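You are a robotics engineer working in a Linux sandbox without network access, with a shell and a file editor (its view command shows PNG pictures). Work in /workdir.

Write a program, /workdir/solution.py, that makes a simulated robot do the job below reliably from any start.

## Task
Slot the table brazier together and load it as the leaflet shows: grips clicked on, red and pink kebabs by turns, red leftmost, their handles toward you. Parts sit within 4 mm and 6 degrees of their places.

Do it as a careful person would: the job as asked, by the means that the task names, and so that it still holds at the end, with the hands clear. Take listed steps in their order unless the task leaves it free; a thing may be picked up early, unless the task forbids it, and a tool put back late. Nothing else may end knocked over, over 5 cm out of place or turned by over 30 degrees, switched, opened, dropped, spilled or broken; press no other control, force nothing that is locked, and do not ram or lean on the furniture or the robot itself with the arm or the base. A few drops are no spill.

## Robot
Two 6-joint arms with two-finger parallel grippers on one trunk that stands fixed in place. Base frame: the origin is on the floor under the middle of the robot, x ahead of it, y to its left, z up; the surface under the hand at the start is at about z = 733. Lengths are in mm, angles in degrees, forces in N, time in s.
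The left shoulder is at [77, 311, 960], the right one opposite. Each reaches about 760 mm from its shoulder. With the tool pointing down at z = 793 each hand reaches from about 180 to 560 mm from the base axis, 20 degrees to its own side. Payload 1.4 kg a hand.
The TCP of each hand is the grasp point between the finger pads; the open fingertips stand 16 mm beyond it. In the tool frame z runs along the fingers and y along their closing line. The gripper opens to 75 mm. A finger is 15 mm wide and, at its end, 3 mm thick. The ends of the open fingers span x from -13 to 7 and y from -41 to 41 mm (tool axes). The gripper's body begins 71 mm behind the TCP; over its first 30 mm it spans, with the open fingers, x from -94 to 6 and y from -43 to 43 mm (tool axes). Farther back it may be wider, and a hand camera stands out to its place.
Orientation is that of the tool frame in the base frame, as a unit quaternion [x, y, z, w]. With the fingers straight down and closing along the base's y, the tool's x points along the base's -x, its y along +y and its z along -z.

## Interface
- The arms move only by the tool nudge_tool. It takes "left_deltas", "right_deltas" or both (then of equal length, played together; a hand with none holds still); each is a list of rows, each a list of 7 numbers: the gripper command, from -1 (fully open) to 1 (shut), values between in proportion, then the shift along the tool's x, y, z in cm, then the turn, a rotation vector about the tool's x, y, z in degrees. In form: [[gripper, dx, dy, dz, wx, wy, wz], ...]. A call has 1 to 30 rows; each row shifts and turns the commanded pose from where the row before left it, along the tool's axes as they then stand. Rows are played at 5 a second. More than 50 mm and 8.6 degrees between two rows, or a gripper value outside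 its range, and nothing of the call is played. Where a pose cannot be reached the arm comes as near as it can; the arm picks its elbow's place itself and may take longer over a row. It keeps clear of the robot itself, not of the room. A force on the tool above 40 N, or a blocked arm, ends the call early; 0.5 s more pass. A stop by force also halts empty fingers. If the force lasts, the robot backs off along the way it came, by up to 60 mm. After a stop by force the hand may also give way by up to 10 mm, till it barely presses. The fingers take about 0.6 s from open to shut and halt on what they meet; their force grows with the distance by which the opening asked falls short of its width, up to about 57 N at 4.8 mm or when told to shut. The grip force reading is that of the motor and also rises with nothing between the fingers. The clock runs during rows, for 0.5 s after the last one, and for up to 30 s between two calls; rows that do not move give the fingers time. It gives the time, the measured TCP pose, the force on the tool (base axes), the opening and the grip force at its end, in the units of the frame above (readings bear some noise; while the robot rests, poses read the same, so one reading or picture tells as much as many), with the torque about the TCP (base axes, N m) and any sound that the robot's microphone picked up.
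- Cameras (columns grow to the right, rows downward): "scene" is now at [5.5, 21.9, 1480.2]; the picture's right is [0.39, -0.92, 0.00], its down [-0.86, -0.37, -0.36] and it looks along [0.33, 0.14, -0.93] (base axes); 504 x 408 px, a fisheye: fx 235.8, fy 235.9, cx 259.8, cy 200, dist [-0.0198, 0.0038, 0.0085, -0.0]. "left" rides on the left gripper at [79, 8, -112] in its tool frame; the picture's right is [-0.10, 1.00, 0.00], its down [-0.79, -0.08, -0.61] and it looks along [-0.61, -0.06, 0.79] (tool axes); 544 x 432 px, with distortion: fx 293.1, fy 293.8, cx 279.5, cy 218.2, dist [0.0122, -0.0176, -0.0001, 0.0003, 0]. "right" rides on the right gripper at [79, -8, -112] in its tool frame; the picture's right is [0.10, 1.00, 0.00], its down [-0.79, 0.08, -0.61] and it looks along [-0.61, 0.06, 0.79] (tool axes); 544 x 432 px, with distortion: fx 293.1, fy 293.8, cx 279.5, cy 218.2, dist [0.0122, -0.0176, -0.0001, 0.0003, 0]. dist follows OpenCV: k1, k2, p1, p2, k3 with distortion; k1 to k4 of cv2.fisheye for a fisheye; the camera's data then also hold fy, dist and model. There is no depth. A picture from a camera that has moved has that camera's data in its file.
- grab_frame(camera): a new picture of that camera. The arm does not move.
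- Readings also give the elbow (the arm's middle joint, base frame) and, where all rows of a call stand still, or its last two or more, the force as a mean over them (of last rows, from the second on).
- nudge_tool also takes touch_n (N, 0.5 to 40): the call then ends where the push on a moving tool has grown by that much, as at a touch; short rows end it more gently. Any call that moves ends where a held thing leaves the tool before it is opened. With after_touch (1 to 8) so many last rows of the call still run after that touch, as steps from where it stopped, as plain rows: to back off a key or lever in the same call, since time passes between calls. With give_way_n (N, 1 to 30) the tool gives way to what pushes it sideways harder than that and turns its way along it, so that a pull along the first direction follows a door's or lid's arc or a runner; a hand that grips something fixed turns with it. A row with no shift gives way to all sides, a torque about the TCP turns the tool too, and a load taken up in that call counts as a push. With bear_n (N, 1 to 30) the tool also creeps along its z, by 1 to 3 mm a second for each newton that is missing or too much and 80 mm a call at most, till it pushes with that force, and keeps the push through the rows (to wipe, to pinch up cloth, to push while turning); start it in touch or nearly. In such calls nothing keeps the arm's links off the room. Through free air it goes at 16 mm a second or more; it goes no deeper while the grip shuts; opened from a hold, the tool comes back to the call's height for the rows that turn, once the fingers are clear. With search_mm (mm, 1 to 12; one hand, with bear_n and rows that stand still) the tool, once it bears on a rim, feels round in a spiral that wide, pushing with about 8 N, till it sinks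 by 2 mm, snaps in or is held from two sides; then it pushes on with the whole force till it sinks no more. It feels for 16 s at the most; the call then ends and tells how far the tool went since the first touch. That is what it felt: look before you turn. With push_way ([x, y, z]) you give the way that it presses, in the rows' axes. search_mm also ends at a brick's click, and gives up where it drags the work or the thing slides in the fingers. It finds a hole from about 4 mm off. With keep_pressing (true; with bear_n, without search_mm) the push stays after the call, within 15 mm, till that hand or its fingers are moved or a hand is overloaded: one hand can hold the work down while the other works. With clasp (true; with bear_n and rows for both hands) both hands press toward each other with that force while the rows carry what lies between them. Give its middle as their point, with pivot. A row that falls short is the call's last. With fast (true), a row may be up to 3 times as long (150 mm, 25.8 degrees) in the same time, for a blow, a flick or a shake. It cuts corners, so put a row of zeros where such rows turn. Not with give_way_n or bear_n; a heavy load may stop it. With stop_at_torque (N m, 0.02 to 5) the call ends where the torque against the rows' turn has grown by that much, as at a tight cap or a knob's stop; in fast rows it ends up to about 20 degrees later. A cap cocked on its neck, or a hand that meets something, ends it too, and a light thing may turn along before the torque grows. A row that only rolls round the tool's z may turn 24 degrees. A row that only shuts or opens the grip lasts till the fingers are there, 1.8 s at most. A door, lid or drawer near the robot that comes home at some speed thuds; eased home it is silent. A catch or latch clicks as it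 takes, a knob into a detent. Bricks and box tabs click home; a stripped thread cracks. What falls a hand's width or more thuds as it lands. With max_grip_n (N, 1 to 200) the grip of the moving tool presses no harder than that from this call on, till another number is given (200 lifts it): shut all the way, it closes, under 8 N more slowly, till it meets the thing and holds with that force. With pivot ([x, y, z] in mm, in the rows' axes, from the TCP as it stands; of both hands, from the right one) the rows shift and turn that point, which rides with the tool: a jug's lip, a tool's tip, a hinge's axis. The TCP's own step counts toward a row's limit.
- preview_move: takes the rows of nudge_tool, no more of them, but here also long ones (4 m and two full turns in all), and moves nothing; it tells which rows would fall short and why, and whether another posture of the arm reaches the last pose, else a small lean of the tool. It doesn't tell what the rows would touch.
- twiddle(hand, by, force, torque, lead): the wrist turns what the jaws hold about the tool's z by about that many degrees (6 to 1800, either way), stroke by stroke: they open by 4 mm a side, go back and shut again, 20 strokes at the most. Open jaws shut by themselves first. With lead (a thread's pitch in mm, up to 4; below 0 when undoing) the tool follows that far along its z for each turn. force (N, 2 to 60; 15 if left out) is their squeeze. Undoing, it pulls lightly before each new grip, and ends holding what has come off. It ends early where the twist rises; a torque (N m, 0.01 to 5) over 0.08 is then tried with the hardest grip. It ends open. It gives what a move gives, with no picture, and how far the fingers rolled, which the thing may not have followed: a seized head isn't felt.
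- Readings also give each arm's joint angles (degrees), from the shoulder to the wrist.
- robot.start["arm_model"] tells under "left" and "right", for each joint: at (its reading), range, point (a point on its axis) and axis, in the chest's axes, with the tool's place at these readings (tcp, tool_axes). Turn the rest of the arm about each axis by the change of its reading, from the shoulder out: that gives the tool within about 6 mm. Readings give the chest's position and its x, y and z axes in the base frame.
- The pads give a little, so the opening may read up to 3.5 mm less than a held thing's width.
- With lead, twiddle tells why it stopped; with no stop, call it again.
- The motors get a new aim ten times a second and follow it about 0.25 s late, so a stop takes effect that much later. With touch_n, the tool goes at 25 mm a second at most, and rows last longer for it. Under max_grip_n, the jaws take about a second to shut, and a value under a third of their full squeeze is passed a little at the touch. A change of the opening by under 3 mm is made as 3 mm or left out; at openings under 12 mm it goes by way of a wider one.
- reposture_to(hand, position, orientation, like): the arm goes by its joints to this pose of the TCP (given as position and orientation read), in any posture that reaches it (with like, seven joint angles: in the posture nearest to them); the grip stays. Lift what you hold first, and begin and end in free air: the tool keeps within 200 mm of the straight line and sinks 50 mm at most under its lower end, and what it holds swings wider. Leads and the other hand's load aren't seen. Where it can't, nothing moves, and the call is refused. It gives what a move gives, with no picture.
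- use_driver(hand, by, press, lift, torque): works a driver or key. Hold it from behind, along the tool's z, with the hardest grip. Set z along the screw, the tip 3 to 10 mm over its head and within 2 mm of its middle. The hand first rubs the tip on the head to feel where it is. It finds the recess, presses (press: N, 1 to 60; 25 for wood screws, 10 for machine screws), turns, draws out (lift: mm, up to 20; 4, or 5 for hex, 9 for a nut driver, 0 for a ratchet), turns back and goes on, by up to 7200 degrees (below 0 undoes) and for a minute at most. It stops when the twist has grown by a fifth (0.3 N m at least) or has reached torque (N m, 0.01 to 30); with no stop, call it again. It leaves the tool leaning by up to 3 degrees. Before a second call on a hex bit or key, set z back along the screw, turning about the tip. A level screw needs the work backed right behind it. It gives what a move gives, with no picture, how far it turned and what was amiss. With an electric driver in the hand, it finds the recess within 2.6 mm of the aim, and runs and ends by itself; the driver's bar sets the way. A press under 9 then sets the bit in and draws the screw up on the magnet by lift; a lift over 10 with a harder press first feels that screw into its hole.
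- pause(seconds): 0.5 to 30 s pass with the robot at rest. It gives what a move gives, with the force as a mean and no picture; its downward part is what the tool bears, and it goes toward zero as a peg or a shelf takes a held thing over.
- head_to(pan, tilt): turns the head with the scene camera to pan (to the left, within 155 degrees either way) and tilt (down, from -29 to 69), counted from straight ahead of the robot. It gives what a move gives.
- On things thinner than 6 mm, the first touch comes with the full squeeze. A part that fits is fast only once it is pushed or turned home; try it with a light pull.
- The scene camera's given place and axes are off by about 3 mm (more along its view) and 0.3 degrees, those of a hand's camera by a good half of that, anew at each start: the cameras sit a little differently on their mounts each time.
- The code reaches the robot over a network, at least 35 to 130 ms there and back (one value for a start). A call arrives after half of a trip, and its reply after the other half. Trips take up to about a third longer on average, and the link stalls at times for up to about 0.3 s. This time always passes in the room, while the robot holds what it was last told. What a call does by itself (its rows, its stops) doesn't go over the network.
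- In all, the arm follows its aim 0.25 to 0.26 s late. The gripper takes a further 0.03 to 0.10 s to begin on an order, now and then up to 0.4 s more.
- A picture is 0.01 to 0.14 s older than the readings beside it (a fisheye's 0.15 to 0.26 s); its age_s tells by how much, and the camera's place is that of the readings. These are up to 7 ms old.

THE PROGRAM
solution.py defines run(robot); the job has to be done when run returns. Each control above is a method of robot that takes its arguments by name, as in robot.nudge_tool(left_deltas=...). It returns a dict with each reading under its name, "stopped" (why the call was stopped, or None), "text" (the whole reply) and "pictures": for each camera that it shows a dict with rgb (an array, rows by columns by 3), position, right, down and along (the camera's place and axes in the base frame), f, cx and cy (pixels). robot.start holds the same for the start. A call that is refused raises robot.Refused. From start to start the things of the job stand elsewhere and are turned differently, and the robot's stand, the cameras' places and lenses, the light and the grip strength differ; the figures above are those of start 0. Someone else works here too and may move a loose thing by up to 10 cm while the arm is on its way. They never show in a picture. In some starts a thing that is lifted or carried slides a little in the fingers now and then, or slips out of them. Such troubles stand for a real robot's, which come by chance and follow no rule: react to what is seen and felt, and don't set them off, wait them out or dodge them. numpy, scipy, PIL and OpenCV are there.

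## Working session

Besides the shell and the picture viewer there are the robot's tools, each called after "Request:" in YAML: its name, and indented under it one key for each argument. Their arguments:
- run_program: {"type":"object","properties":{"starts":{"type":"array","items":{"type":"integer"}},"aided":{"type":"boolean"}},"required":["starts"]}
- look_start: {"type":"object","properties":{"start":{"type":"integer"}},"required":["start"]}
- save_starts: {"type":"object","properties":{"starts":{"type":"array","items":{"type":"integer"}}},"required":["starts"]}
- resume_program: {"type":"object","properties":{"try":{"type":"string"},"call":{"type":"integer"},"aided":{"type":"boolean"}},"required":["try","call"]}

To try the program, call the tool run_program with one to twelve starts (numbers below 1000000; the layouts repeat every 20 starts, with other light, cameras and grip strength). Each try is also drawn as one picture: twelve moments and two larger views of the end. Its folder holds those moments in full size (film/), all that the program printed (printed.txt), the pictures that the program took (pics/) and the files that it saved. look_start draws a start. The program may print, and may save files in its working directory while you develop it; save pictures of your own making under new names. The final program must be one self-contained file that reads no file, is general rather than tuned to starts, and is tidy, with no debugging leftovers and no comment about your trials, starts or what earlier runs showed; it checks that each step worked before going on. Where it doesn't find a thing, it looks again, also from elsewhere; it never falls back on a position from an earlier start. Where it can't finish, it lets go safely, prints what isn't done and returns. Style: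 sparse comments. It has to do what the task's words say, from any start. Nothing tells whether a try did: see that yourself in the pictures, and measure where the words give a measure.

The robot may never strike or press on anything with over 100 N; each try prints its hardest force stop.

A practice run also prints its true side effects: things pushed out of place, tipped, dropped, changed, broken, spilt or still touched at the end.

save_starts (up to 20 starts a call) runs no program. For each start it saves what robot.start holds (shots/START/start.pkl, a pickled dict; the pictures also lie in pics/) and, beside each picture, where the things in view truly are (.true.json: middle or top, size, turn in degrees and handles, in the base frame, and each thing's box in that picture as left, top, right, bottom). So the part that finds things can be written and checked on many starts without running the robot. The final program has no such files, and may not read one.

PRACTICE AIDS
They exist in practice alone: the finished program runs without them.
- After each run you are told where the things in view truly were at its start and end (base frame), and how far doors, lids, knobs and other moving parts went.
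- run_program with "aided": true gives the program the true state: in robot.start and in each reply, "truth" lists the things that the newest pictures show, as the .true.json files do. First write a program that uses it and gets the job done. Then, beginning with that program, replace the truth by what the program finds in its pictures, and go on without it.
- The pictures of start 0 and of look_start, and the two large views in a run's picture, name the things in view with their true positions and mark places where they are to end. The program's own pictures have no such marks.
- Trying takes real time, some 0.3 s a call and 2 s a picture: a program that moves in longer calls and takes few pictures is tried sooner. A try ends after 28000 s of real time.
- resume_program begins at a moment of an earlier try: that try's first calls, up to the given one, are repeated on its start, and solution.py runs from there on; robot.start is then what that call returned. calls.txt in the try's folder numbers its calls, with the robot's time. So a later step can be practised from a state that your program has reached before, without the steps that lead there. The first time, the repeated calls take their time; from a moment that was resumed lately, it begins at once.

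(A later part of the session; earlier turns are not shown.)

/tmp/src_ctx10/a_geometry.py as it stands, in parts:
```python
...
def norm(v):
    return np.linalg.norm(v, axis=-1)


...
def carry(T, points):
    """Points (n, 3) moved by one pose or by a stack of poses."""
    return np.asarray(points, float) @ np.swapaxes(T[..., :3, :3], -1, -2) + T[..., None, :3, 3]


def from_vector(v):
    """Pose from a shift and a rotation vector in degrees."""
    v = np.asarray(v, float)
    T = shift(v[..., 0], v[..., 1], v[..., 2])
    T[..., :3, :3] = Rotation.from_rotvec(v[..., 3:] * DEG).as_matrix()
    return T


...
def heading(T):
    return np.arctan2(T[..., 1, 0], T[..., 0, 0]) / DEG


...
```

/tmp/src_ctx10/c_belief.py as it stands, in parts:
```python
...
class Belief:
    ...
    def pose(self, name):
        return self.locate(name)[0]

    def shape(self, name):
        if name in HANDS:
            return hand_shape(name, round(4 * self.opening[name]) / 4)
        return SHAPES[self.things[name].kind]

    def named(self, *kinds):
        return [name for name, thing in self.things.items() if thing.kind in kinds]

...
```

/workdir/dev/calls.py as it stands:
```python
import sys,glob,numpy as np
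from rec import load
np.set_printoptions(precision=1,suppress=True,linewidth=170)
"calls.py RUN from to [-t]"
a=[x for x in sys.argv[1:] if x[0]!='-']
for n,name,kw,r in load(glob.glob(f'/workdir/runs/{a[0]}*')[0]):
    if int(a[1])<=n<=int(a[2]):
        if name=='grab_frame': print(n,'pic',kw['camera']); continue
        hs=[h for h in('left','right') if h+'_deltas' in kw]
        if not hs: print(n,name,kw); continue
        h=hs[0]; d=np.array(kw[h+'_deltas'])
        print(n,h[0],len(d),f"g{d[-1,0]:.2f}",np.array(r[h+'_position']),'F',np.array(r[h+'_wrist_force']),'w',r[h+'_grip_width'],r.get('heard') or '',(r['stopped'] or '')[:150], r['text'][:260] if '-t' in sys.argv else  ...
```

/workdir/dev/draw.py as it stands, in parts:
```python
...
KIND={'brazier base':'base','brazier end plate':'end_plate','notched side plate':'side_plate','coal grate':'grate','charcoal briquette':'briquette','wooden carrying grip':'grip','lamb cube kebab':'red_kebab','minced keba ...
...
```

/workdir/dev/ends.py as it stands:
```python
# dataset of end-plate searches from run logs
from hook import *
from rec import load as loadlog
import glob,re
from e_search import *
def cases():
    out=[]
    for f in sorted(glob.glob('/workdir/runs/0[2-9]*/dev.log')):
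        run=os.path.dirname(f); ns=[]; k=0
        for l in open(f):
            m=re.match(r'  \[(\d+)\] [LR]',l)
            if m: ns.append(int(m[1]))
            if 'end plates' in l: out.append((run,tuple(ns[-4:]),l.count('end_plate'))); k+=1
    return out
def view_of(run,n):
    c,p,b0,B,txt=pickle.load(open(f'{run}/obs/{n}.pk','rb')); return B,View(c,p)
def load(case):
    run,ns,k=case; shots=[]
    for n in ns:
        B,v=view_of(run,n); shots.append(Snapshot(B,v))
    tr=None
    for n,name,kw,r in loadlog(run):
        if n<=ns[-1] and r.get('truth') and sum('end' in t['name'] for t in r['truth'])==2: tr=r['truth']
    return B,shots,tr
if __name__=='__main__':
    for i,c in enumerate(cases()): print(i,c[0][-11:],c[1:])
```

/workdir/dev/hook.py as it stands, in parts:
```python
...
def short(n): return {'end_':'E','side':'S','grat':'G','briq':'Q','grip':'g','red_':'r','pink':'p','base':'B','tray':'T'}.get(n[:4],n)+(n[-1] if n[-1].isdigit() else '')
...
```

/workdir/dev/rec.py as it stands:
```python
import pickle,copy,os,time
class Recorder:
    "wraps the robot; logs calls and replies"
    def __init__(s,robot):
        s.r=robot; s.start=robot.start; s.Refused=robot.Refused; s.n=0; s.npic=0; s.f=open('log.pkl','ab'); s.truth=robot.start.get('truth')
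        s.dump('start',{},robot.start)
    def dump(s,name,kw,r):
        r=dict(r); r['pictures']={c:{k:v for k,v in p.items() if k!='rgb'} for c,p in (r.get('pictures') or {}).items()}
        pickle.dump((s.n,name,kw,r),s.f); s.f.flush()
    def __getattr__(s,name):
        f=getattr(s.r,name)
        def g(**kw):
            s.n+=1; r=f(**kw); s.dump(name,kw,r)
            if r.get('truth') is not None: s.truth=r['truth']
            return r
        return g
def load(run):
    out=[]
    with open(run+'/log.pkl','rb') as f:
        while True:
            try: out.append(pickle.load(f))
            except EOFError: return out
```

Request:
run_program:
  starts: [62,66,50,54,68,73,45,79]
  aided: true

```text
start 62: the program ran to its end; ended at 491 s after 243 calls; force stops 0; side effects: none; picture: runs/046_start62/film.png
truly, at the start (base frame, mm): brazier base middle [454.0, 22.0, 747.0], turned -91.0 degrees; brazier end plate middle [500.0, 330.0, 801.0], turned -90.0 degrees; notched side plate middle [390.0, 330.0, 776.0], turned -90.0 degrees; brazier end plate middle [630.0, 291.0, 750.0], turned 16.0 degrees; notched side plate middle [445.0, 330.0, 776.0], turned -90.0 degrees; coal grate middle [290.0, 341.0, 749.0], turned 95.0 degrees; charcoal briquette middle [255.0, -1.0, 749.0], turned -130.0 degrees; charcoal briquette middle [251.0, -118.0, 749.0], turned 87.0 degrees; lamb cube kebab middle [434.0, -199.0, 751.0], turned -84.0 degrees; minced kebab middle [444.0, -293.0, 751.0], turned -84.0 degrees; lamb cube kebab middle [439.0, -246.0, 751.0], turned -84.0 degrees; minced kebab middle [458.0, -433.0, 751.0], turned -84.0 degrees; lamb cube kebab middle [453.0, -386.0, 751.0], turned -84.0 degrees; minced kebab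 middle [449.0, -340.0, 751.0], turned -84.0 degrees; wooden carrying grip middle [236.0, -213.0, 739.0], turned -39.0 degrees; wooden carrying grip middle [243.0, -406.0, 746.0], turned -109.0 degrees
truly, at the end (base frame, mm): brazier base middle [454.0, 22.0, 747.0], turned -91.0 degrees; brazier end plate middle [454.0, 144.0, 803.0], turned 179.0 degrees; notched side plate middle [388.0, 22.0, 808.0], turned 90.0 degrees; brazier end plate middle [453.0, -100.0, 803.0], turned 0.0 degrees; notched side plate middle [467.0, 333.0, 758.0], turned -75.0 degrees; coal grate middle [290.0, 341.0, 749.0], turned 95.0 degrees; charcoal briquette middle [255.0, -1.0, 749.0], turned -130.0 degrees; charcoal briquette middle [251.0, -118.0, 749.0], turned 87.0 degrees; lamb cube kebab middle [434.0, -199.0, 751.0], turned -84.0 degrees; minced kebab middle [444.0, -293.0, 751.0], turned -84.0 degrees; lamb cube kebab middle [439.0, -246.0, 751.0], turned -84.0 degrees; minced kebab middle [458.0, -433.0, 751.0], turned -84.0 degrees; lamb cube kebab middle [453.0, -386.0, 751.0], turned -84.0 degrees; minced kebab middle [449.0, -340.0, 751.0], turned -84.0 degrees; wooden carrying grip middle [236.0, -213.0, 739.0], turned -39.0 degrees; wooden carrying grip middle [243.0, -406.0, 746.0], turned -109.0 degrees
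setback: the move was stopped
side_plate2 has slipped out of the fingers
setback: lost sight of side_plate2
setback: no side_plate found
setback: no way to take a side_plate to its place
setback: no way to take a side_plate to its place
setback: no way to take a side_plate to its place
setback: no way to take a side_plate to its place
setback: no way to take a side_plate to its place
not done: grate, side_plate2, red_kebab1, red_kebab2, red_kebab3, pink_kebab1, pink_kebab2, pink_kebab3, briquette1, briquette2, grip1, grip2

start 66: the program ran to its end; ended at 716 s after 371 calls; force stops 0; side effects: none; picture: runs/046_start66/film.png
truly, at the start (base frame, mm): brazier base middle [488.0, 82.0, 747.0], turned -91.0 degrees; brazier end plate middle [500.0, 430.0, 801.0], turned -90.0 degrees; notched side plate middle [390.0, 430.0, 776.0], turned -90.0 degrees; brazier end plate middle [601.0, 370.0, 750.0], turned 76.0 degrees; notched side plate middle [445.0, 430.0, 776.0], turned -90.0 degrees; coal grate middle [287.0, 454.0, 749.0], turned -91.0 degrees; charcoal briquette middle [279.0, 224.0, 749.0], turned -100.0 degrees; charcoal briquette middle [249.0, 109.0, 749.0], turned -126.0 degrees; lamb cube kebab middle [448.0, -150.0, 751.0], turned -91.0 degrees; minced kebab middle [447.0, -244.0, 751.0], turned -91.0 degrees; lamb cube kebab middle [448.0, -197.0, 751.0], turned -91.0 degrees; minced kebab middle [445.0, -385.0, 751.0], turned -91.0 degrees; lamb cube kebab middle [445.0, -338.0, 751.0], turned -91.0 degrees; minced kebab middle [446.0, -291.0, 751.0], turned -91.0 degrees; wooden carrying grip middle [291.0, -44.0, 739.0], turned -136.0 degrees; wooden carrying grip middle [217.0, -283.0, 739.0], turned -33.0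 degrees
truly, at the end (base frame, mm): brazier base middle [488.0, 82.0, 747.0], turned -91.0 degrees; brazier end plate middle [488.0, -40.0, 803.0], turned -1.0 degrees; notched side plate middle [423.0, 83.0, 808.0], turned 90.0 degrees; brazier end plate middle [489.0, 204.0, 803.0], turned -1.0 degrees; notched side plate middle [553.0, 81.0, 808.0], turned 90.0 degrees; coal grate middle [488.0, 82.0, 791.0], turned -91.0 degrees; charcoal briquette middle [490.0, 149.0, 795.0], turned -91.0 degrees; charcoal briquette middle [250.0, 109.0, 749.0], turned -129.0 degrees; lamb cube kebab middle [448.0, -150.0, 751.0], turned -91.0 degrees; minced kebab middle [447.0, -244.0, 751.0], turned -91.0 degrees; lamb cube kebab middle [448.0, -197.0, 751.0], turned -91.0 degrees; minced kebab middle [445.0, -385.0, 751.0], turned -91.0 degrees; lamb cube kebab middle [445.0, -338.0, 751.0], turned -91.0 degrees; minced kebab middle [446.0, -291.0, 751.0], turned -91.0 degrees; wooden carrying grip middle [291.0, -44.0, 739.0], turned -136.0 degrees; wooden carrying grip middle [217.0, -283.0, 739.0], turned -33.0 degrees
setback: the move was stopped
end_plate2 has slipped out of the fingers
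setback: lost sight of end_plate1
setback: the move was stopped
end_plate1 has slipped out of the fingers
setback: lost sight of side_plate2
setback: the move was stopped
briquette1 has slipped out of the fingers
setback: briquette2 did not come along
briquette2 has slipped out of the fingers
setback: no way to take a briquette to its place
setback: no way to take a briquette to its place
setback: no way to take a briquette to its place
setback: no way to take a briquette to its place
setback: no way to take a briquette to its place
setback: no way to take a briquette to its place
setback: no way to take a briquette to its place
setback: no way to take a briquette to its place
not done: red_kebab1, red_kebab2, red_kebab3, pink_kebab1, pink_kebab2, pink_kebab3, briquette1, grip1, grip2

start 50: the program ran to its end; ended at 978 s after 561 calls; force stops 0; side effects: mangal minced broken; picture: runs/046_start50/film.png
truly, at the start (base frame, mm): brazier base middle [439.0, 113.0, 747.0], turned -93.0 degrees; brazier end plate middle [500.0, 430.0, 801.0], turned -90.0 degrees; notched side plate middle [390.0, 430.0, 776.0], turned -90.0 degrees; brazier end plate middle [652.0, 435.0, 795.0], turned 22.0 degrees; notched side plate middle [445.0, 430.0, 776.0], turned -90.0 degrees; coal grate middle [259.0, 447.0, 749.0], turned -89.0 degrees; charcoal briquette middle [264.0, 214.0, 749.0], turned -97.0 degrees; charcoal briquette middle [273.0, 75.0, 749.0], turned 124.0 degrees; lamb cube kebab middle [468.0, -134.0, 751.0], turned -96.0 degrees; minced kebab middle [459.0, -227.0, 751.0], turned -96.0 degrees; lamb cube kebab middle [463.0, -180.0, 751.0], turned -96.0 degrees; minced kebab middle [444.0, -367.0, 751.0], turned -96.0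 degrees; lamb cube kebab middle [449.0, -321.0, 751.0], turned -96.0 degrees; minced kebab middle [454.0, -274.0, 751.0], turned -96.0 degrees; wooden carrying grip middle [269.0, -36.0, 739.0], turned -177.0 degrees; wooden carrying grip middle [249.0, -221.0, 739.0], turned 25.0 degrees
truly, at the end (base frame, mm): brazier base middle [464.0, 93.0, 747.0], turned -87.0 degrees; brazier end plate middle [458.0, 215.0, 803.0], turned -177.0 degrees; notched side plate middle [399.0, 90.0, 809.0], turned 93.0 degrees; brazier end plate middle [470.0, -28.0, 804.0], turned 3.0 degrees; notched side plate middle [529.0, 97.0, 809.0], turned 93.0 degrees; coal grate middle [464.0, 95.0, 791.0], turned -87.0 degrees; charcoal briquette middle [469.0, 25.0, 794.0], turned -87.0 degrees; charcoal briquette middle [462.0, 161.0, 795.0], turned 93.0 degrees; lamb cube kebab middle [423.0, 187.0, 839.0], turned -86.0 degrees; minced kebab middle [425.0, 149.0, 839.0], turned -86.0 degrees; lamb cube kebab middle [427.0, 111.0, 839.0], turned -87.0 degrees; minced kebab middle [430.0, 73.0, 839.0], turned -87.0 degrees; lamb cube kebab middle [431.0, 34.0, 839.0], turned -87.0 degrees; minced kebab middle [433.0, -4.0, 839.0], turned -88.0 degrees; wooden carrying grip middle [458.0, 215.0, 863.0], turned -177.0 degrees; wooden carrying grip middle [470.0, -27.0, 863.0], turned 4.0 degrees
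setback: lost sight of briquette1
setback: briquette1 did not come along
briquette1 has slipped out of the fingers
setback: red_kebab2 did not come along
red_kebab2 has slipped out of the fingers
setback: the move was stopped
pink_kebab3 has slipped out of the fingers
setback: no spot to leave pink_kebab3 for another grasp
setback: the move was stopped
pink_kebab3 has slipped out of the fingers
the brazier is assembled and loaded

start 54: the program ran to its end; ended at 2180 s after 1363 calls; force stops 0; side effects: none; picture: runs/046_start54/film.png
truly, at the start (base frame, mm): brazier base middle [507.0, 111.0, 747.0], turned -87.0 degrees; brazier end plate middle [550.0, 430.0, 801.0], turned -90.0 degrees; notched side plate middle [440.0, 430.0, 776.0], turned -90.0 degrees; brazier end plate middle [605.0, 430.0, 801.0], turned -90.0 degrees; notched side plate middle [495.0, 430.0, 776.0], turned -90.0 degrees; coal grate middle [337.0, 404.0, 749.0], turned -88.0 degrees; charcoal briquette middle [317.0, 172.0, 749.0], turned 111.0 degrees; charcoal briquette middle [330.0, -14.0, 749.0], turned 30.0 degrees; lamb cube kebab middle [495.0, -148.0, 751.0], turned -92.0 degrees; minced kebab middle [492.0, -242.0, 751.0], turned -92.0 degrees; lamb cube kebab middle [493.0, -195.0, 751.0], turned -92.0 degrees; minced kebab middle [488.0, -383.0, 751.0], turned -92.0 degrees; lamb cube kebab middle [489.0, -336.0, 751.0], turned -92.0 degrees; minced kebab middle [491.0, -289.0, 751.0], turned -92.0 degrees; wooden carrying grip middle [304.0, -167.0, 739.0], turned 66.0 degrees; wooden carrying grip middle [281.0, -275.0, 746.0], turned -63.0 degrees
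truly, at the end (base frame, mm): brazier base middle [501.0, 90.0, 747.0], turned -82.0 degrees; brazier end plate middle [484.0, 211.0, 803.0], turned 8.0 degrees; notched side plate middle [436.0, 82.0, 808.0], turned 98.0 degrees; brazier end plate middle [518.0, -30.0, 803.0], turned -172.0 degrees; notched side plate middle [565.0, 99.0, 808.0], turned 98.0 degrees; coal grate middle [501.0, 91.0, 791.0], turned -82.0 degrees; charcoal briquette middle [339.0, 1.0, 749.0], turned 90.0 degrees; charcoal briquette middle [492.0, 157.0, 795.0], turned 98.0 degrees; lamb cube kebab middle [495.0, -148.0, 751.0], turned -92.0 degrees; minced kebab middle [492.0, -242.0, 751.0], turned -92.0 degrees; lamb cube kebab middle [493.0, -195.0, 751.0], turned -92.0 degrees; minced kebab middle [488.0, -383.0, 751.0], turned -92.0 degrees; lamb cube kebab middle [489.0, -336.0, 751.0], turned -92.0 degrees; minced kebab middle [491.0, -289.0, 751.0], turned -92.0 degrees; wooden carrying grip middle [304.0, -167.0, 739.0], turned 66.0 degrees; wooden carrying grip middle [281.0, -275.0, 746.0], turned -63.0 degrees
setback: the move was stopped
briquette1 has slipped out of the fingers
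not done: red_kebab1, red_kebab2, red_kebab3, pink_kebab1, pink_kebab2, pink_kebab3, briquette1, grip1, grip2

start 68: the program ran to its end; ended at 823 s after 404 calls; force stops 0; side effects: none; picture: runs/046_start68/film.png
truly, at the start (base frame, mm): brazier base middle [519.0, 0.0, 747.0], turned -78.0 degrees; brazier end plate middle [550.0, 330.0, 801.0], turned -90.0 degrees; notched side plate middle [440.0, 330.0, 776.0], turned -90.0 degrees; brazier end plate middle [668.0, 365.0, 745.0], turned -57.0 degrees; notched side plate middle [495.0, 330.0, 776.0], turned -90.0 degrees; coal grate middle [346.0, 384.0, 749.0], turned -87.0 degrees; charcoal briquette middle [328.0, 198.0, 749.0], turned 99.0 degrees; charcoal briquette middle [316.0, 22.0, 749.0], turned 86.0 degrees; lamb cube kebab middle [535.0, -266.0, 751.0], turned -100.0 degrees; minced kebab middle [519.0, -358.0, 751.0], turned -100.0 degrees; lamb cube kebab middle [527.0, -312.0, 751.0], turned -100.0 degrees; minced kebab middle [496.0, -497.0, 751.0], turned -100.0 degrees; lamb cube kebab middle [503.0, -451.0, 751.0], turned -100.0 degrees; minced kebab middle [511.0, -405.0, 751.0], turned -100.0 degrees; wooden carrying grip middle [304.0, -88.0, 739.0], turned -142.0 degrees; wooden carrying grip middle [278.0, -228.0, 739.0], turned 148.0 degrees
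truly, at the end (base frame, mm): brazier base middle [487.0, 16.0, 747.0], turned -88.0 degrees; brazier end plate middle [483.0, 138.0, 803.0], turned -178.0 degrees; notched side plate middle [421.0, 14.0, 808.0], turned 92.0 degrees; brazier end plate middle [490.0, -106.0, 803.0], turned 2.0 degrees; notched side plate middle [551.0, 18.0, 808.0], turned 92.0 degrees; coal grate middle [488.0, 16.0, 791.0], turned -88.0 degrees; charcoal briquette middle [485.0, 85.0, 795.0], turned 92.0 degrees; charcoal briquette middle [442.0, 50.0, 795.0], turned 94.0 degrees; lamb cube kebab middle [535.0, -266.0, 751.0], turned -100.0 degrees; minced kebab middle [519.0, -358.0, 751.0], turned -100.0 degrees; lamb cube kebab middle [527.0, -312.0, 751.0], turned -100.0 degrees; minced kebab middle [496.0, -497.0, 751.0], turned -100.0 degrees; lamb cube kebab middle [503.0, -451.0, 751.0], turned -100.0 degrees; minced kebab middle [511.0, -405.0, 751.0], turned -100.0 degrees; wooden carrying grip middle [304.0, -88.0, 739.0], turned -142.0 degrees; wooden carrying grip middle [278.0, -228.0, 739.0], turned 148.0 degrees
setback: grate did not come along
grate has slipped out of the fingers
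setback: the move was stopped
briquette1 has slipped out of the fingers
setback: no briquette found
setback: missed briquette1
setback: lost sight of briquette1
setback: missed briquette1
setback: missed briquette1
setback: lost sight of briquette1
setback: missed briquette1
setback: lost sight of briquette1
not done: red_kebab1, red_kebab2, red_kebab3, pink_kebab1, pink_kebab2, pink_kebab3, briquette1, grip1, grip2

start 73: the program ran to its end; ended at 1049 s after 587 calls; force stops 0; side effects: none; picture: runs/046_start73/film.png
truly, at the start (base frame, mm): brazier base middle [493.0, 84.0, 747.0], turned -91.0 degrees; brazier end plate middle [484.0, 408.0, 801.0], turned 87.0 degrees; notched side plate middle [390.0, 430.0, 776.0], turned -90.0 degrees; brazier end plate middle [690.0, 450.0, 744.0], turned -127.0 degrees; notched side plate middle [445.0, 430.0, 776.0], turned -90.0 degrees; coal grate middle [263.0, 472.0, 749.0], turned -86.0 degrees; charcoal briquette middle [304.0, 217.0, 749.0], turned -64.0 degrees; charcoal briquette middle [312.0, -7.0, 749.0], turned 77.0 degrees; lamb cube kebab middle [471.0, -147.0, 751.0], turned -84.0 degrees; minced kebab middle [481.0, -240.0, 751.0], turned -84.0 degrees; lamb cube kebab middle [476.0, -194.0, 751.0], turned -84.0 degrees; minced kebab middle [494.0, -381.0, 751.0], turned -84.0 degrees; lamb cube kebab middle [490.0, -334.0, 751.0], turned -84.0 degrees; minced kebab middle [485.0, -287.0, 751.0], turned -84.0 degrees; wooden carrying grip middle [231.0, -12.0, 739.0], turned 81.0 degrees; wooden carrying grip middle [278.0, -148.0, 746.0], turned -64.0 degrees
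truly, at the end (base frame, mm): brazier base middle [482.0, 79.0, 747.0], turned -91.0 degrees; brazier end plate middle [485.0, 201.0, 803.0], turned -1.0 degrees; notched side plate middle [417.0, 81.0, 808.0], turned 88.0 degrees; brazier end plate middle [479.0, -43.0, 803.0], turned 179.0 degrees; notched side plate middle [547.0, 78.0, 808.0], turned 88.0 degrees; coal grate middle [482.0, 80.0, 791.0], turned -91.0 degrees; charcoal briquette middle [486.0, 146.0, 795.0], turned -91.0 degrees; charcoal briquette middle [480.0, 12.0, 795.0], turned 88.0 degrees; lamb cube kebab middle [450.0, 176.0, 839.0], turned -91.0 degrees; minced kebab middle [448.0, 61.0, 839.0], turned -92.0 degrees; lamb cube kebab middle [446.0, 23.0, 839.0], turned -91.0 degrees; minced kebab middle [449.0, 138.0, 839.0], turned -92.0 degrees; lamb cube kebab middle [447.0, 99.0, 839.0], turned -91.0 degrees; minced kebab middle [445.0, -15.0, 839.0], turned -91.0 degrees; wooden carrying grip middle [479.0, -43.0, 863.0], turned -1.0 degrees; wooden carrying grip middle [485.0, 201.0, 863.0], turned -2.0 degrees
setback: lost sight of base
setback: grip2 did not come along
grip2 has slipped out of the fingers
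setback: red_kebab3 did not come along
red_kebab3 has slipped out of the fingers
setback: the move was stopped
pink_kebab1 has slipped out of the fingers
the brazier is assembled and loaded

start 45: the program ran to its end; ended at 1796 s after 1345 calls; force stops 0; side effects: none; picture: runs/046_start45/film.png
truly, at the start (base frame, mm): brazier base middle [483.0, -2.0, 747.0], turned -91.0 degrees; brazier end plate middle [550.0, 330.0, 801.0], turned -90.0 degrees; notched side plate middle [440.0, 330.0, 776.0], turned -90.0 degrees; brazier end plate middle [671.0, 305.0, 745.0], turned -112.0 degrees; notched side plate middle [495.0, 330.0, 776.0], turned -90.0 degrees; coal grate middle [337.0, 457.0, 749.0], turned 88.0 degrees; charcoal briquette middle [307.0, 209.0, 749.0], turned -43.0 degrees; charcoal briquette middle [294.0, -56.0, 749.0], turned -149.0 degrees; lamb cube kebab middle [477.0, -258.0, 751.0], turned -81.0 degrees; minced kebab middle [492.0, -351.0, 751.0], turned -81.0 degrees; lamb cube kebab middle [484.0, -305.0, 751.0], turned -81.0 degrees; minced kebab middle [514.0, -490.0, 751.0], turned -81.0 degrees; lamb cube kebab middle [507.0, -444.0, 751.0], turned -81.0 degrees; minced kebab middle [499.0, -398.0, 751.0], turned -81.0 degrees; wooden carrying grip middle [276.0, -195.0, 739.0], turned -100.0 degrees; wooden carrying grip middle [298.0, -383.0, 739.0], turned -98.0 degrees
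truly, at the end (base frame, mm): brazier base middle [466.0, 8.0, 747.0], turned -77.0 degrees; brazier end plate middle [437.0, 127.0, 803.0], turned -167.0 degrees; notched side plate middle [403.0, -6.0, 809.0], turned 104.0 degrees; brazier end plate middle [495.0, -109.0, 804.0], turned 13.0 degrees; notched side plate middle [529.0, 24.0, 809.0], turned 104.0 degrees; coal grate middle [467.0, 9.0, 791.0], turned 104.0 degrees; charcoal briquette middle [450.0, 74.0, 795.0], turned -77.0 degrees; charcoal briquette middle [481.0, -58.0, 794.0], turned -77.0 degrees; lamb cube kebab middle [477.0, -258.0, 751.0], turned -81.0 degrees; minced kebab middle [492.0, -351.0, 751.0], turned -81.0 degrees; lamb cube kebab middle [484.0, -305.0, 751.0], turned -81.0 degrees; minced kebab middle [514.0, -490.0, 751.0], turned -81.0 degrees; lamb cube kebab middle [507.0, -444.0, 751.0], turned -81.0 degrees; minced kebab middle [499.0, -398.0, 751.0], turned -81.0 degrees; wooden carrying grip middle [437.0, 127.0, 863.0], turned -167.0 degrees; wooden carrying grip middle [289.0, 5.0, 746.0], turned 98.0 degrees
setback: side_plate2 does not go in
setback: the arm fell short
setback: lost sight of grate
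setback: the move was stopped
briquette2 has slipped out of the fingers
setback: the move was stopped
grip2 has slipped out of the fingers
setback: grip2 does not go in
setback: grip2 does not go in
setback: grip2 does not go in
setback: grip2 does not go in
setback: grip2 does not go in
setback: grip2 does not go in
setback: grip2 does not go in
setback: grip2 does not go in
not done: red_kebab1, red_kebab2, red_kebab3, pink_kebab1, pink_kebab2, pink_kebab3, grip2

start 79: the program ran to its end; ended at 1079 s after 625 calls; force stops 0; side effects: mangal cubed was dropped, not set down; mangal minced was dropped, not set down; mangal end was dropped, not set down; picture: runs/046_start79/film.png
truly, at the start (base frame, mm): brazier base middle [527.0, 58.0, 747.0], turned -93.0 degrees; brazier end plate middle [550.0, 380.0, 801.0], turned -90.0 degrees; notched side plate middle [440.0, 380.0, 776.0], turned -90.0 degrees; brazier end plate middle [688.0, 409.0, 744.0], turned -76.0 degrees; notched side plate middle [495.0, 380.0, 776.0], turned -90.0 degrees; coal grate middle [319.0, 430.0, 749.0], turned -88.0 degrees; charcoal briquette middle [360.0, -56.0, 749.0], turned 69.0 degrees; charcoal briquette middle [299.0, 97.0, 749.0], turned 174.0 degrees; lamb cube kebab middle [504.0, -218.0, 751.0], turned -84.0 degrees; minced kebab middle [514.0, -312.0, 751.0], turned -84.0 degrees; lamb cube kebab middle [509.0, -265.0, 751.0], turned -84.0 degrees; minced kebab middle [528.0, -452.0, 751.0], turned -84.0 degrees; lamb cube kebab middle [523.0, -405.0, 751.0], turned -84.0 degrees; minced kebab middle [519.0, -358.0, 751.0], turned -84.0 degrees; wooden carrying grip middle [308.0, -206.0, 739.0], turned 64.0 degrees; wooden carrying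 grip middle [273.0, -313.0, 746.0], turned -94.0 degrees
truly, at the end (base frame, mm): brazier base middle [489.0, 48.0, 747.0], turned -88.0 degrees; brazier end plate middle [485.0, 170.0, 803.0], turned -178.0 degrees; notched side plate middle [424.0, 47.0, 808.0], turned 92.0 degrees; brazier end plate middle [493.0, -73.0, 804.0], turned 2.0 degrees; notched side plate middle [554.0, 50.0, 808.0], turned 92.0 degrees; coal grate middle [489.0, 49.0, 791.0], turned -88.0 degrees; charcoal briquette middle [490.0, -20.0, 795.0], turned 91.0 degrees; charcoal briquette middle [487.0, 117.0, 795.0], turned 92.0 degrees; lamb cube kebab middle [454.0, -10.0, 839.0], turned -88.0 degrees; minced kebab middle [456.0, -47.0, 839.0], turned -88.0 degrees; lamb cube kebab middle [453.0, 67.0, 839.0], turned -89.0 degrees; minced kebab middle [454.0, 105.0, 839.0], turned 91.0 degrees; lamb cube kebab middle [451.0, 143.0, 839.0], turned -89.0 degrees; minced kebab middle [454.0, 29.0, 839.0], turned -88.0 degrees; wooden carrying grip middle [485.0, 170.0, 863.0], turned -179.0 degrees; wooden carrying grip middle [493.0, -73.0, 863.0], turned 1.0 degrees
setback: the move was stopped
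end_plate1 has slipped out of the fingers
setback: the move was stopped
red_kebab3 has slipped out of the fingers
setback: the move was stopped
pink_kebab3 has slipped out of the fingers
the brazier is assembled and loaded
```

```bash
cd /workdir/dev; cat > falls.py <<'EOF'
# dataset of searches for fallen things
from hook import *
from rec import load as loadlog
from ends import view_of
import glob,re
from e_search import *
def cases():
    out=[]
    for f in sorted(glob.glob('/workdir/runs/04[6-9]*/dev.log')+glob.glob('/workdir/runs/0[5-9]*/dev.log')):
        run=os.path.dirname(f); ns=[]
        for l in open(f):
            m=re.match(r'  \[(\d+)\] [LR]',l)
            if m: ns.append(int(m[1]))
            m=re.match(r'\s+fallen (\w+) \[(.*?)\] (\d)(.*)',l)
            if m: out.append((run,tuple(ns[-int(m[3]):]),m[1],np.array(m[2].split(),float),m[4]))
    return out
_L={}
def truth(case,B):
    run,ns,name=case[:3]
    if run not in _L: _L.clear(); _L[run]=[(n,r['truth']) for n,_,_,r in loadlog(run) if r.get('truth')]
    kind=name.rstrip('123'); best=None
    for n,tr in _L[run]:
        if ns[0]<=n<=ns[-1]+8:
            for t in tr:
                if KIND.get(t['name'])==kind:
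                    d=min([norm(carry(B.pose(m),[B.shape(m).middle])[0]-t['centre']) for m in B.named(kind) if m!=name]+[999])
                    if d>14 and (best is None or d>best[0]): best=d,t
    return best and best[1]
if __name__=='__main__':
    for i,c in enumerate(cases()):
        if len(sys.argv)>1 and i<int(sys.argv[1]): continue
        B,_=view_of(c[0],c[1][-1]); t=truth(c,B); k=c[2].rstrip('123')
        tr=[(from_vector(np.array(a.split(),float)),float(b)) for a,b in re.findall(r'\[(.*?)\] ([\d.]+)',c[4])]
        T,a=max(tr,key=lambda x:x[1]); m=carry(T,[SHAPES[k].middle])[0]
        print(i,c[0][-11:].replace('_start','/'),c[1][0],len(c[1]),short(c[2]),c[3].round(),'->',m.round(),round(heading(T)),f'z{T[2,2]:.1f} {a}','| true',t and (np.round(t['centre']),t['yaw'],t['tilt'],'BAD' if norm(m-t['centre'])>13 else ''))
EOF
python3 falls.py | sed 's/array//g; s/\. / /g; s/\.\]/]/g; s/\.,/,/g; s/  */ /g'
```

```text
0 046/45 224 3 G [337 456 749] -> [352 545 751] 87 z1.0 0.9 | true (([351, 546, 749]), 87.0, 0, '')
1 046/45 271 3 Q2 [364 169 940] -> [288 174 747] -130 z1.0 0.75 | true (([289, 176, 749]), 50.0, 60, '')
2 046/45 348 3 g2 [ 364 -118 875] -> [311 55 755] -155 z0.9 0.47 | true None
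3 046/45 348 5 g2 [ 364 -118 875] -> [308 63 746] -179 z1.0 0.56 | true None
4 046/50 235 3 Q1 [216 177 781] -> [250 173 748] 80 z1.0 0.75 | true (([252, 178, 749]), -100.0, 120, '')
5 046/50 376 3 r2 [ 471 -139 783] -> [ 466 -138 752] -6 z1.0 0.74 | true (([ 467, -134, 751]), -96.0, 0, '')
6 046/50 503 3 p3 [292 -11 953] -> [333 -95 757] -24 z1.0 0.67 | true (([333, -89, 757]), 127.0, 90, '')
7 046/50 528 3 p3 [390 284 969] -> [453 305 746] 9 z1.0 0.78 | true (([453, 311, 746]), -81.0, 0, '')
8 046/54 213 3 Q1 [371 119 886] -> [351 121 749] 76 z0.5 0.65 | true (([352, 116, 749]), 76.0, 60, '')
9 046/62 146 3 S2 [409 319 847] -> [219 254 800] 61 z0.9 0.48 | true (([467, 333, 758]), -75.0, 90, 'BAD')
10 046/62 146 5 S2 [409 319 847] -> [199 191 860] 77 z0.7 0.48 | true (([467, 333, 758]), -75.0, 90, 'BAD')
11 046/62 173 3 S2 [199 192 860] -> [191 0 815] -79 z1.0 0.47 | true (([467, 333, 758]), -75.0, 90, 'BAD')
12 046/62 173 5 S2 [199 192 860] -> [205 6 815] -75 z1.0 0.44 | true (([467, 333, 758]), -75.0, 90, 'BAD')
13 046/62 208 3 S2 [199 192 860] -> [206 195 865] 77 z0.7 0.46 | true (([467, 333, 758]), -75.0, 90, 'BAD')
14 046/62 208 5 S2 [199 192 860] -> [206 195 862] 78 z0.7 0.42 | true (([467, 333, 758]), -75.0, 90, 'BAD')
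15 046/66 58 3 E2 [513 395 894] -> [486 414 783] 89 z0.6 0.63 | true (([484, 415, 783]), -91.0, 53, '')
16 046/66 94 3 E1 [584 233 856] -> [475 153 782] 8 z0.2 0.48 | true (([599, 259, 758]), 82.0, 93, 'BAD')
17 046/66 94 5 E1 [584 233 856] -> [601 258 757] 81 z-0.1 0.55 | true (([599, 259, 758]), 82.0, 93, '')
18 046/66 299 3 Q1 [374 126 962] -> [341 82 747] -78 z1.0 0.6 | true (([339, 82, 749]), -77.0, 120, '')
19 046/66 324 3 Q2 [251 107 783] -> [340 82 748] -77 z1.0 0.8 | true (([250, 109, 749]), -129.0, 0, 'BAD')
20 046/68 206 3 G [356 387 776] -> [350 387 750] -86 z1.0 0.89 | true (([346, 385, 749]), -86.0, 0, '')
21 046/68 258 3 Q1 [441 57 889] -> [445 55 889] -91 z1.0 0.49 | true (([449, 52, 795]), 92.0, 60, 'BAD')
22 046/68 258 5 Q1 [441 57 889] -> [442 54 888] -90 z1.0 0.45 | true (([449, 52, 795]), 92.0, 60, 'BAD')
23 046/68 319 3 Q1 [441 57 889] -> [440 54 883] -89 z1.0 0.5 | true (([442, 50, 795]), 94.0, 60, 'BAD')
24 046/68 319 5 Q1 [441 57 889] -> [440 53 885] -88 z1.0 0.53 | true (([442, 50, 795]), 94.0, 60, 'BAD')
25 046/73 290 3 g2 [ 279 -143 778] -> [ 280 -140 745] 119 z1.0 0.62 | true (([ 276, -145, 746]), -61.0, 0, '')
26 046/73 457 3 r3 [ 480 -188 785] -> [ 477 -189 751] 6 z1.0 0.76 | true (([ 474, -194, 751]), -85.0, 0, '')
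27 046/73 506 3 p1 [ 574 -166 931] -> [ 572 -163 758] -5 z1.0 0.81 | true (([ 568, -169, 755]), -95.0, 5, '')
28 046/79 119 3 E1 [688 228 923] -> [668 265 744] -128 z-0.2 0.62 | true (([663, 265, 744]), -128.0, 99, '')
29 046/79 453 3 r3 [ 608 -216 936] -> [ 612 -241 776] 8 z1.0 0.69 | true (([ 607, -239, 774]), -82.0, 19, '')
30 046/79 544 3 p3 [ 588 -218 936] -> [ 580 -261 754] -9 z1.0 0.79 | true (([ 574, -258, 753]), 81.0, 176, '')
```

```bash
cd /workdir/dev; python3 - <<'EOF'
from falls import *
C=cases(); ims=[]
for i in (9,21,2):
    row=[]
    for n in C[i][1]:
        B,v=view_of(C[i][0],n); im=v.rgb.astype('u1')[::-1,::-1]; row.append(cv2.resize(im,None,fx=.8,fy=.8,interpolation=cv2.INTER_AREA))
    ims.append(np.hstack(row))
cv2.imwrite('/workdir/v/o.png',np.vstack(ims)[...,::-1])
EOF
python3 lg.py 046_start66 296 345 | cut -c1-260
```

```text
  fallen briquette1 [374.1 126.5 961.7] 3 [369. 126. 952. -0. -3. -104.] 0.40 [342. 82. 747. -45. -52. 93.] 0.57 [341. 82. 747. -3. 0. -78.] 0.60 [405. 64. 761. -31. -28. 8
CK 306 G clock 600 Q1:70/14 t=641
  choose ('left', 'briquette2') edge [0. 0. 5. 180. 0. 0.] 2.7
  at grasp [0.8 -1.2 0.4]
  closed 35.4 [-1.1 0.8 -0.1 -0.1 -0.2 -0.2]
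  DROP ['briquette2'] [251.3 106.4 782.5]
  !! f_motion.Setback: briquette2 did not come along fetch:323 pick:84
  fallen briquette2 [251.3 106.6 782.7] 3 [250. 109. 748. -1. 2. -129.] 0.67 [251. 121. 770. -8. 11. -130.] 0.28 [250. 110. 748. -2. 2. -129.] 0.67 [250. 110. 748. 29. -64.
CK 331 G clock 652 Q1:70/14 t=680
  choose ('left', 'briquette2') edge [-1.7 0. 4.7 0. 160. 0. ] 3.7
  at grasp [1.8 -0.7 0.5]
  closed 35.4 [0.8 -2.1 -0.1 0.3 0.1 0.1]
  in hand 35.4 [0.3 0.1 -0.4 0.2 0.3 0. ]
CK 340 G clock 668 Q1:71/13 t=693
  put briquette2 left ('briquette', 0) [inf 2.3]
  blind [1.3 -0.2 20.1 -0.1 -0.1 -0.4]
```

View /workdir/v/o.png

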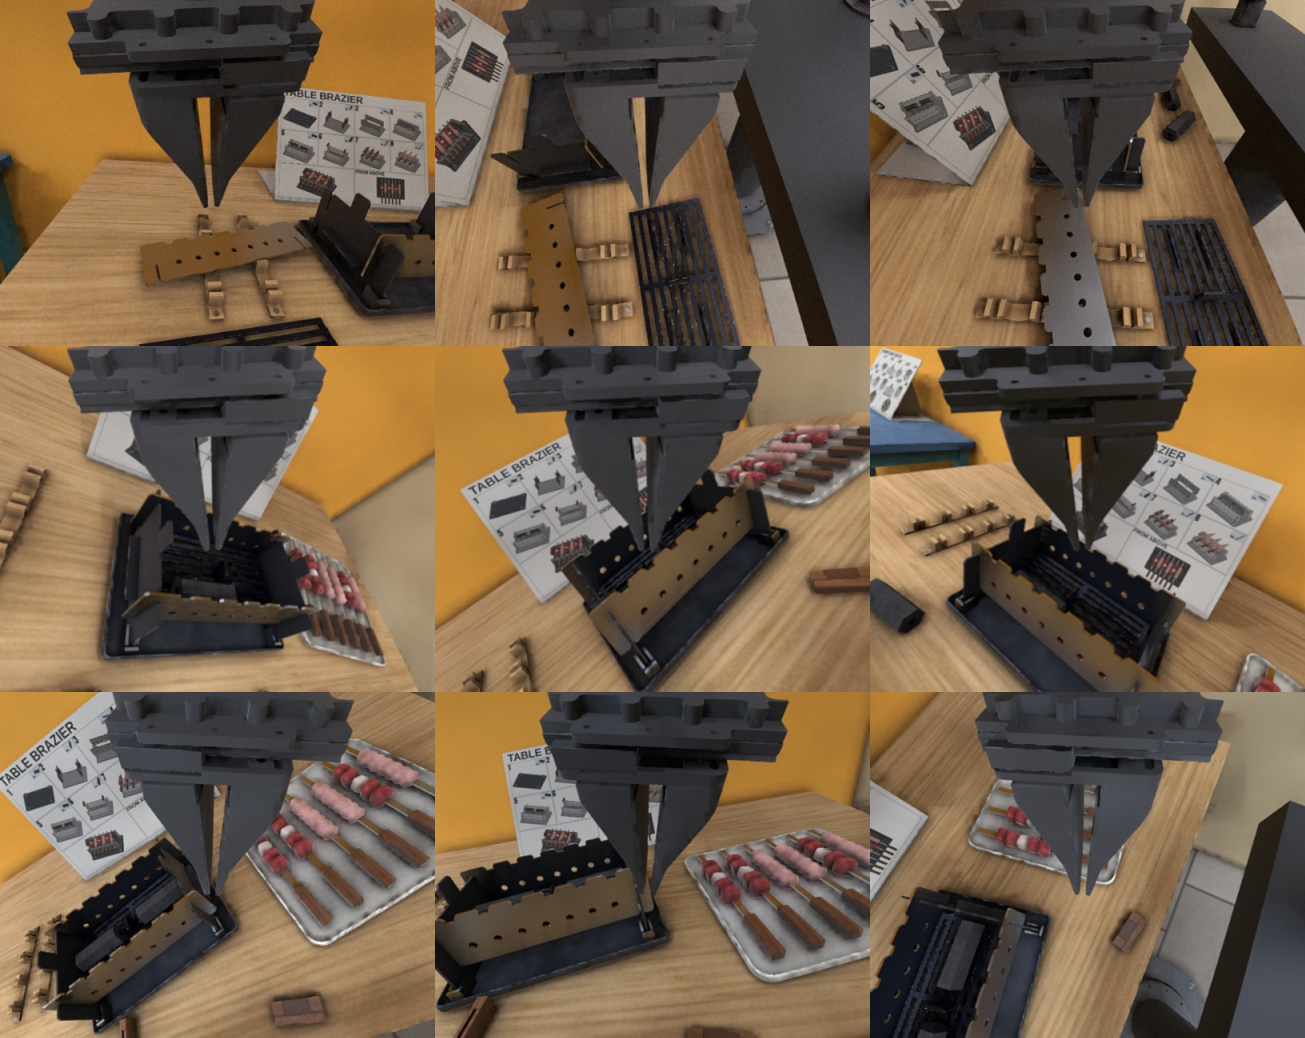

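```bash
cd /workdir/dev; python3 lg.py 046_start45 150 225 | cut -c1-150 | head -44; echo; python3 lg.py 046_start45 348 470 | cut -c1-150 | head -40
```

```text
  in hand 2.8 [1.1 0. -1. -0. 0.3 0.2]
CK 154 S1 clock 277 t=339
  put side_plate2 left ('side_plate', 1) [2.9 inf]
  blind [1.8 0.3 73.7 0.3 -0.2 0.1]
  mouth [2. -0. 73.8 0.3 -0.1 0.2] [1.5 0.5 1.1 0.2 0.7 0.2]
  dip (0, 0) [-3.4 -1.6 65.5 -0.5 0.8 0.2] [1.9 -2.4 10.2]
  dip (0, 1.5) [-1.9 -0.5 56.5 -0.2 0.2 -0.3] [2.2 -1.4 1.5]
  down [-3.5 -2.2 33.7 -0.3 0.8 -0.3] [2.6 -2.2 9.5]
  blind [-0.9 -0. 73.3 -0. 0.1 -0.3]
  mouth [-0.9 -0.4 73.2 -0. 0.1 -0.3] [1.4 0.5 1. 0.2 0.6 0.2]
  dip (0, 0) [-1.5 -0.7 55. -0.1 0.3 -0.1] [0.9 -1.1 -0.1]
  down [-4.1 -1.4 33.6 -0.4 1.1 0. ] [1.9 -2.7 9.2]
  blind [1.4 0.8 72.2 0.1 -0.2 0.2]
  mouth [1.8 1.1 72.4 0.2 -0.3 0.2] [1.3 0.4 0.9 0.2 0.6 0.1]
  dip (0, 0) [-0.9 -2.1 57.5 -0.3 0.2 -0. ] [2. -0.3 2.4]
  down [-5.3 -3.9 33.8 -0.6 1.1 -0.2] [4.3 -3.4 9.4]
  !! f_motion.Setback: side_plate2 does not go in carry_on:293 put:243
  !! f_motion.Setback: the arm fell short __enter__:141 keeping_high:206 park:269 travel:259
CK 190 S1 clock 337 t=439
  put side_plate2 left ('side_plate', 1) [3. inf]
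  blind [1. 0.7 72.9 0.4 0. 0.1]
  mouth [10.7 2.5 72.8 1.1 -2.1 0. ] [0.2 0.3 0.3 0.2 0.1 0.1]
  dip (0, 0) [-1.1 -0.3 55.7 -0.1 0.1 -0. ] [0.4 -1. 0.7]
  down [-1.7 -1.5 -1.7 -0.3 0.1 -0. ] [1.6 -1.2 1.3]
  placed [-0.4 -0. -0.5 -0.3 0. -0.2]
CK 207 S2 clock 363 t=482
  choose ('left', 'grate') flat [0. -2. 23.6 -114. 114. 24.2] 1.6
  !! f_motion.Lost: lost sight of grate fetch:323 pick:80 seize:17 seize:63 confirm:27

  fallen grip2 [363.9 -118.5 875.1] 3 [375. -131. 871. 47. -73. -108.] 0.17 [313. 38. 753. -14. -63. -128.] 0.45 [306. 54. 743. -34. 3. -153.] 0.47 [3
  fallen grip2 [363.9 -118.5 875.1] 5 [373. -127. 871. 43. -77. -119.] 0.20 [308. 63. 733. -2. 2. -179.] 0.56 [308. 63. 733. 1. 1. 0.] 0.56 [308. 52. 
CK 359 Q1 clock 640 t=731
  unsure grip2 [((0.25), (0.0)), ((0.69), (-0.79))]
  pocket grip2 [((0.68), (-0.12)), ((0.51), (0.18))]
  choose ('right', 'grip1') ends [0. 11.9 7.9 61.9 -61.9 73.7] 9.9
  at grasp [0.5 0.3 -0.1]
  closed 59.2 [0.4 -0.3 -0.4 0.1 -0.1 -0. ]
  in hand 59.2 [0.6 -0.1 0.2 0.1 -0.2 -0.4]
CK 373 Q1 clock 664 t=750
  put grip1 right ('grip', 0) [inf inf]
  taking [-0. -0.9 -0.7]
  closed 12.4 [-0.2 0.3 -0.5 0.1 0. -0. ]
CK 388 Q1 clock 686 t=779
  put grip1 left ('grip', 0) [0.5 inf]
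  blind [-0.3 1.5 24.3 0. 0.1 -0. ]
  mouth [-0.7 1. 25.1 0.2 -0.2 -0. ] [0.3 0.3 0.3 0.4 0.5 0.4]
  dip (0, 0) [0.6 0.9 14.5 0.3 0. 0.1] [-0.4 -0.9 3.4]
  dip (0, 0.7) [-0.7 -0.2 11.1 -0.1 -0. -0.1] [0.4 1. 0.1]
  down [-0.3 0.4 -0.3 -0. 0.1 -0.3] [0.3 -0.3 2.7]
  press 6 [435.7 125.3 871.1 -18.1 160. 3.5] [0.3 -0.3 2.7] [3.3, -2.0, 7.5]
  press 12 [435.9 126.4 871.1 -18.1 159.8 3.4] [0.3 0.4 1.8] [1.3, -1.4, 14.3]
  press 18 [435.5 126.5 871. -18.1 159.6 3.4] [-0.3 0.2 0.8] [-0.8, 0.3, 17.6]
  press 0.0 [434.4 125.2 866.7 -18.1 160.6 3.4] [-1. -0.1 -0.7] [-2.5, 1.1, 22.3]
  placed [-0.1 -0.1 -0.2 0.4 -0.1 -0.2]
CK 409 g1 clock 711 t=815
  choose ('right', 'grip2') flat [-1.7 0. 20.7 177.3 0. 31.3] 25.6
  at grasp [-0.6 0.8 0.3]
  closed 12.4 [0.4 1.4 0.4 -0. -0.2 -0.2]
  in hand 12.4 [2. -0. 0.8 0.1 0.6 0.1]
CK 418 g1 clock 727 t=827
  put grip2 right ('grip', 1) [inf inf]
  relay [260.4 35.8 732.6 0. 0. -70.2] [0.9 0.9 0.9 0.9 0.9 0.9 0.9 0.9] 0.8814990843237461
CK 426 g1 clock 739 t=843
  choose ('right', 'grip2') flat [1.7 0. 20.7 177.3 0. -31.3] 0.9
  at grasp [0.6 -0.8 -1.3]
  closed 12.2 [-0.6 0.1 -1.2 0.1 -0. -0.1]
  in hand 12.2 [-1.3 -0.1 -1.2 0.1 -0.1 -0.1]
CK 435 g1 clock 749 t=853
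  put grip2 right ('grip', 1) [0.5 inf]
```

```bash
cd /workdir/dev; python3 lg.py 046_start50 490 548 | cut -c1-170 | head -44; python3 calls.py 046_start50 497 502 | cut -c1-150;  python3 calls.py 046_start50 515 527 | cut -c1-150; python3 calls.py 046_start45 183 190 | cut -c1-250
```

```text
  in hand 23.2 [-4.2 0. 2.8 0.5 1.7 0.1]
CK 495 p1 clock 834 t=918
  put pink_kebab3 right ('pink_kebab', 2) [inf]
  relay [245. 189.3 744.4 -0.1 -0. 83.9] [6.9 6.8 6.9 7. 6.9 7.6 7. 7. ] 6.74013331560839
  !! f_motion.Setback: the move was stopped carry_on:296 relay:279 lower:167 go:265 travel:257
  fallen pink_kebab3 [292.1 -11.1 952.7] 3 [307. 20. 957. 9. -4. 66.] 0.24 [365. -109. 757. -0. 0. -24.] 0.67 [365. -109. 758. -0. 0. -23.] 0.65 [365. -109. 758. -0. -0. 
CK 511 p1 clock 880 p3:6/16 t=968
  choose ('left', 'pink_kebab3') edge [-48.4 0. 6.7 0. 132. 0. ] 7.8
  at grasp [-0.1 -0.2 -0.5]
  closed 23.1 [0.1 1.2 -0.2 -0.4 0.3 0. ]
  in hand 21.1 [-2.5 0.1 1. 1.7 11.1 0.5]
CK 519 p1 clock 893 p3:17/47 t=980
  put pink_kebab3 left ('pink_kebab', 2) [inf]
  !! f_motion.Setback: no spot to leave pink_kebab3 for another grasp carry_on:296 relay:277
  !! f_motion.Setback: the move was stopped __enter__:141 keeping_high:206 park:269 travel:257
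  fallen pink_kebab3 [390.3 284.1 969.4] 3 [418. 293. 948. 2. 30. 13.] 0.31 [487. 310. 746. -1. -0. 9.] 0.78
CK 535 p1 clock 932 t=1019
  choose ('left', 'pink_kebab3') edge [-48.4 0. 6.7 0. 132. 0. ] 7.1
  at grasp [0.3 0.4 0.3]
  closed 19.3 [1.5 0.1 -1.3 0.1 0.2 -0.1]
  in hand 19.5 [-3.8 -0.3 5.4 -0.3 -1.7 -0.8]
CK 543 p1 clock 943 t=1030
  put pink_kebab3 left ('pink_kebab', 2) [3.9]
  blind [-0.8 1.6 15.7 0.3 -0.1 0.3]
497 r 3 g1.00 [282.1 -21.4 964. ] F [3.4 2.5 0. ] w 0.8   
498 r 1 g0.55 [280.7 -21.4 962.6] F [2.6 1.9 1.1] w 16.6   
499 r 20 g0.55 [ 162.5 -395.5 1005.3] F [-1.   1.3 -2.2] w 16.6   
500 l 1 g0.89 [ 138.5  417.8 1002.6] F [ 0.1  0.8 -0.2] w 3.6   
501 r 1 g0.89 [ 162.8 -395.9 1005.8] F [0.6 0.4 0. ] w 3.4   
502 r 12 g0.89 [ 301.8 -116.9  961.2] F [-4.  -1.7 -1.3] w 3.4   
515 l 3 g0.15 [314.6 -78.3 769.4] F [-0.3 -0.7  2.8] w 31.6   
516 l 3 g0.15 [322.2 -82.1 761.1] F [-2.9  3.   1.7] w 31.6   
517 l 1 g1.00 [322.  -83.1 761.6] F [-1.3  1.1  3.6] w 23.1   
518 l 8 g1.00 [322.2 -83.2 802.2] F [-0.3  0.7 -3.5] w 21.1   
519 pic left
520 l 9 g1.00 [322.6 -83.1 851.8] F [-0.6 -0.5 -4.8] w 21.1   
521 l 30 g1.00 [382.6 286.7 978.9] F [0.5 0.1 0.2] w 0.0  stopped in row 18 (left hand): the held thing left the tool; the commanded pose is now the m
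522 l 3 g1.00 [382.9 286.8 978.5] F [-0.8  0.3  0.8] w 0.0   
523 l 1 g0.57 [383.1 286.7 977.8] F [-1.7  0.1  0.6] w 16.1   
524 l 11 g0.57 [ 139.5  416.2 1000.7] F [1.7 0.4 1.3] w 16.1   
525 l 1 g0.89 [ 139.1  415.8 1000.8] F [-0.2 -0.9 -0.7] w 4.0   
526 r 1 g0.89 [ 165.4 -393.9 1001.8] F [-1.4  0.3  0.1] w 3.4   
527 l 17 g0.89 [240.  398.8 923.9] F [-0.6  1.3  0.8] w 4.0   
183 l 7 g1.00 [537.4  23.4 859.9] F [-7.7  5.5  8.2] w 2.8   
184 l 8 g1.00 [532.2  28.2 912.4] F [-6.9  1.4 -5.7] w 2.8   
185 l 27 g1.00 [ 149.9  437.6 1010.8] F [4.1 5.9 0.8] w 2.8   
186 l 9 g1.00 [ 151.4  442.2 1061.6] F [-2.8 -0.6 -7.3] w 2.8   
187 l 6 g1.00 [ 129.   410.1 1005. ] F [-2.   3.3  0. ] w 2.8   
188 r 20 g0.36 [ 166.8 -395.8 1002.4] F [1.7 0.  2.1] w 23.8   
189 head_to {'pan': 0, 'tilt': 58}
190 pic scene
```

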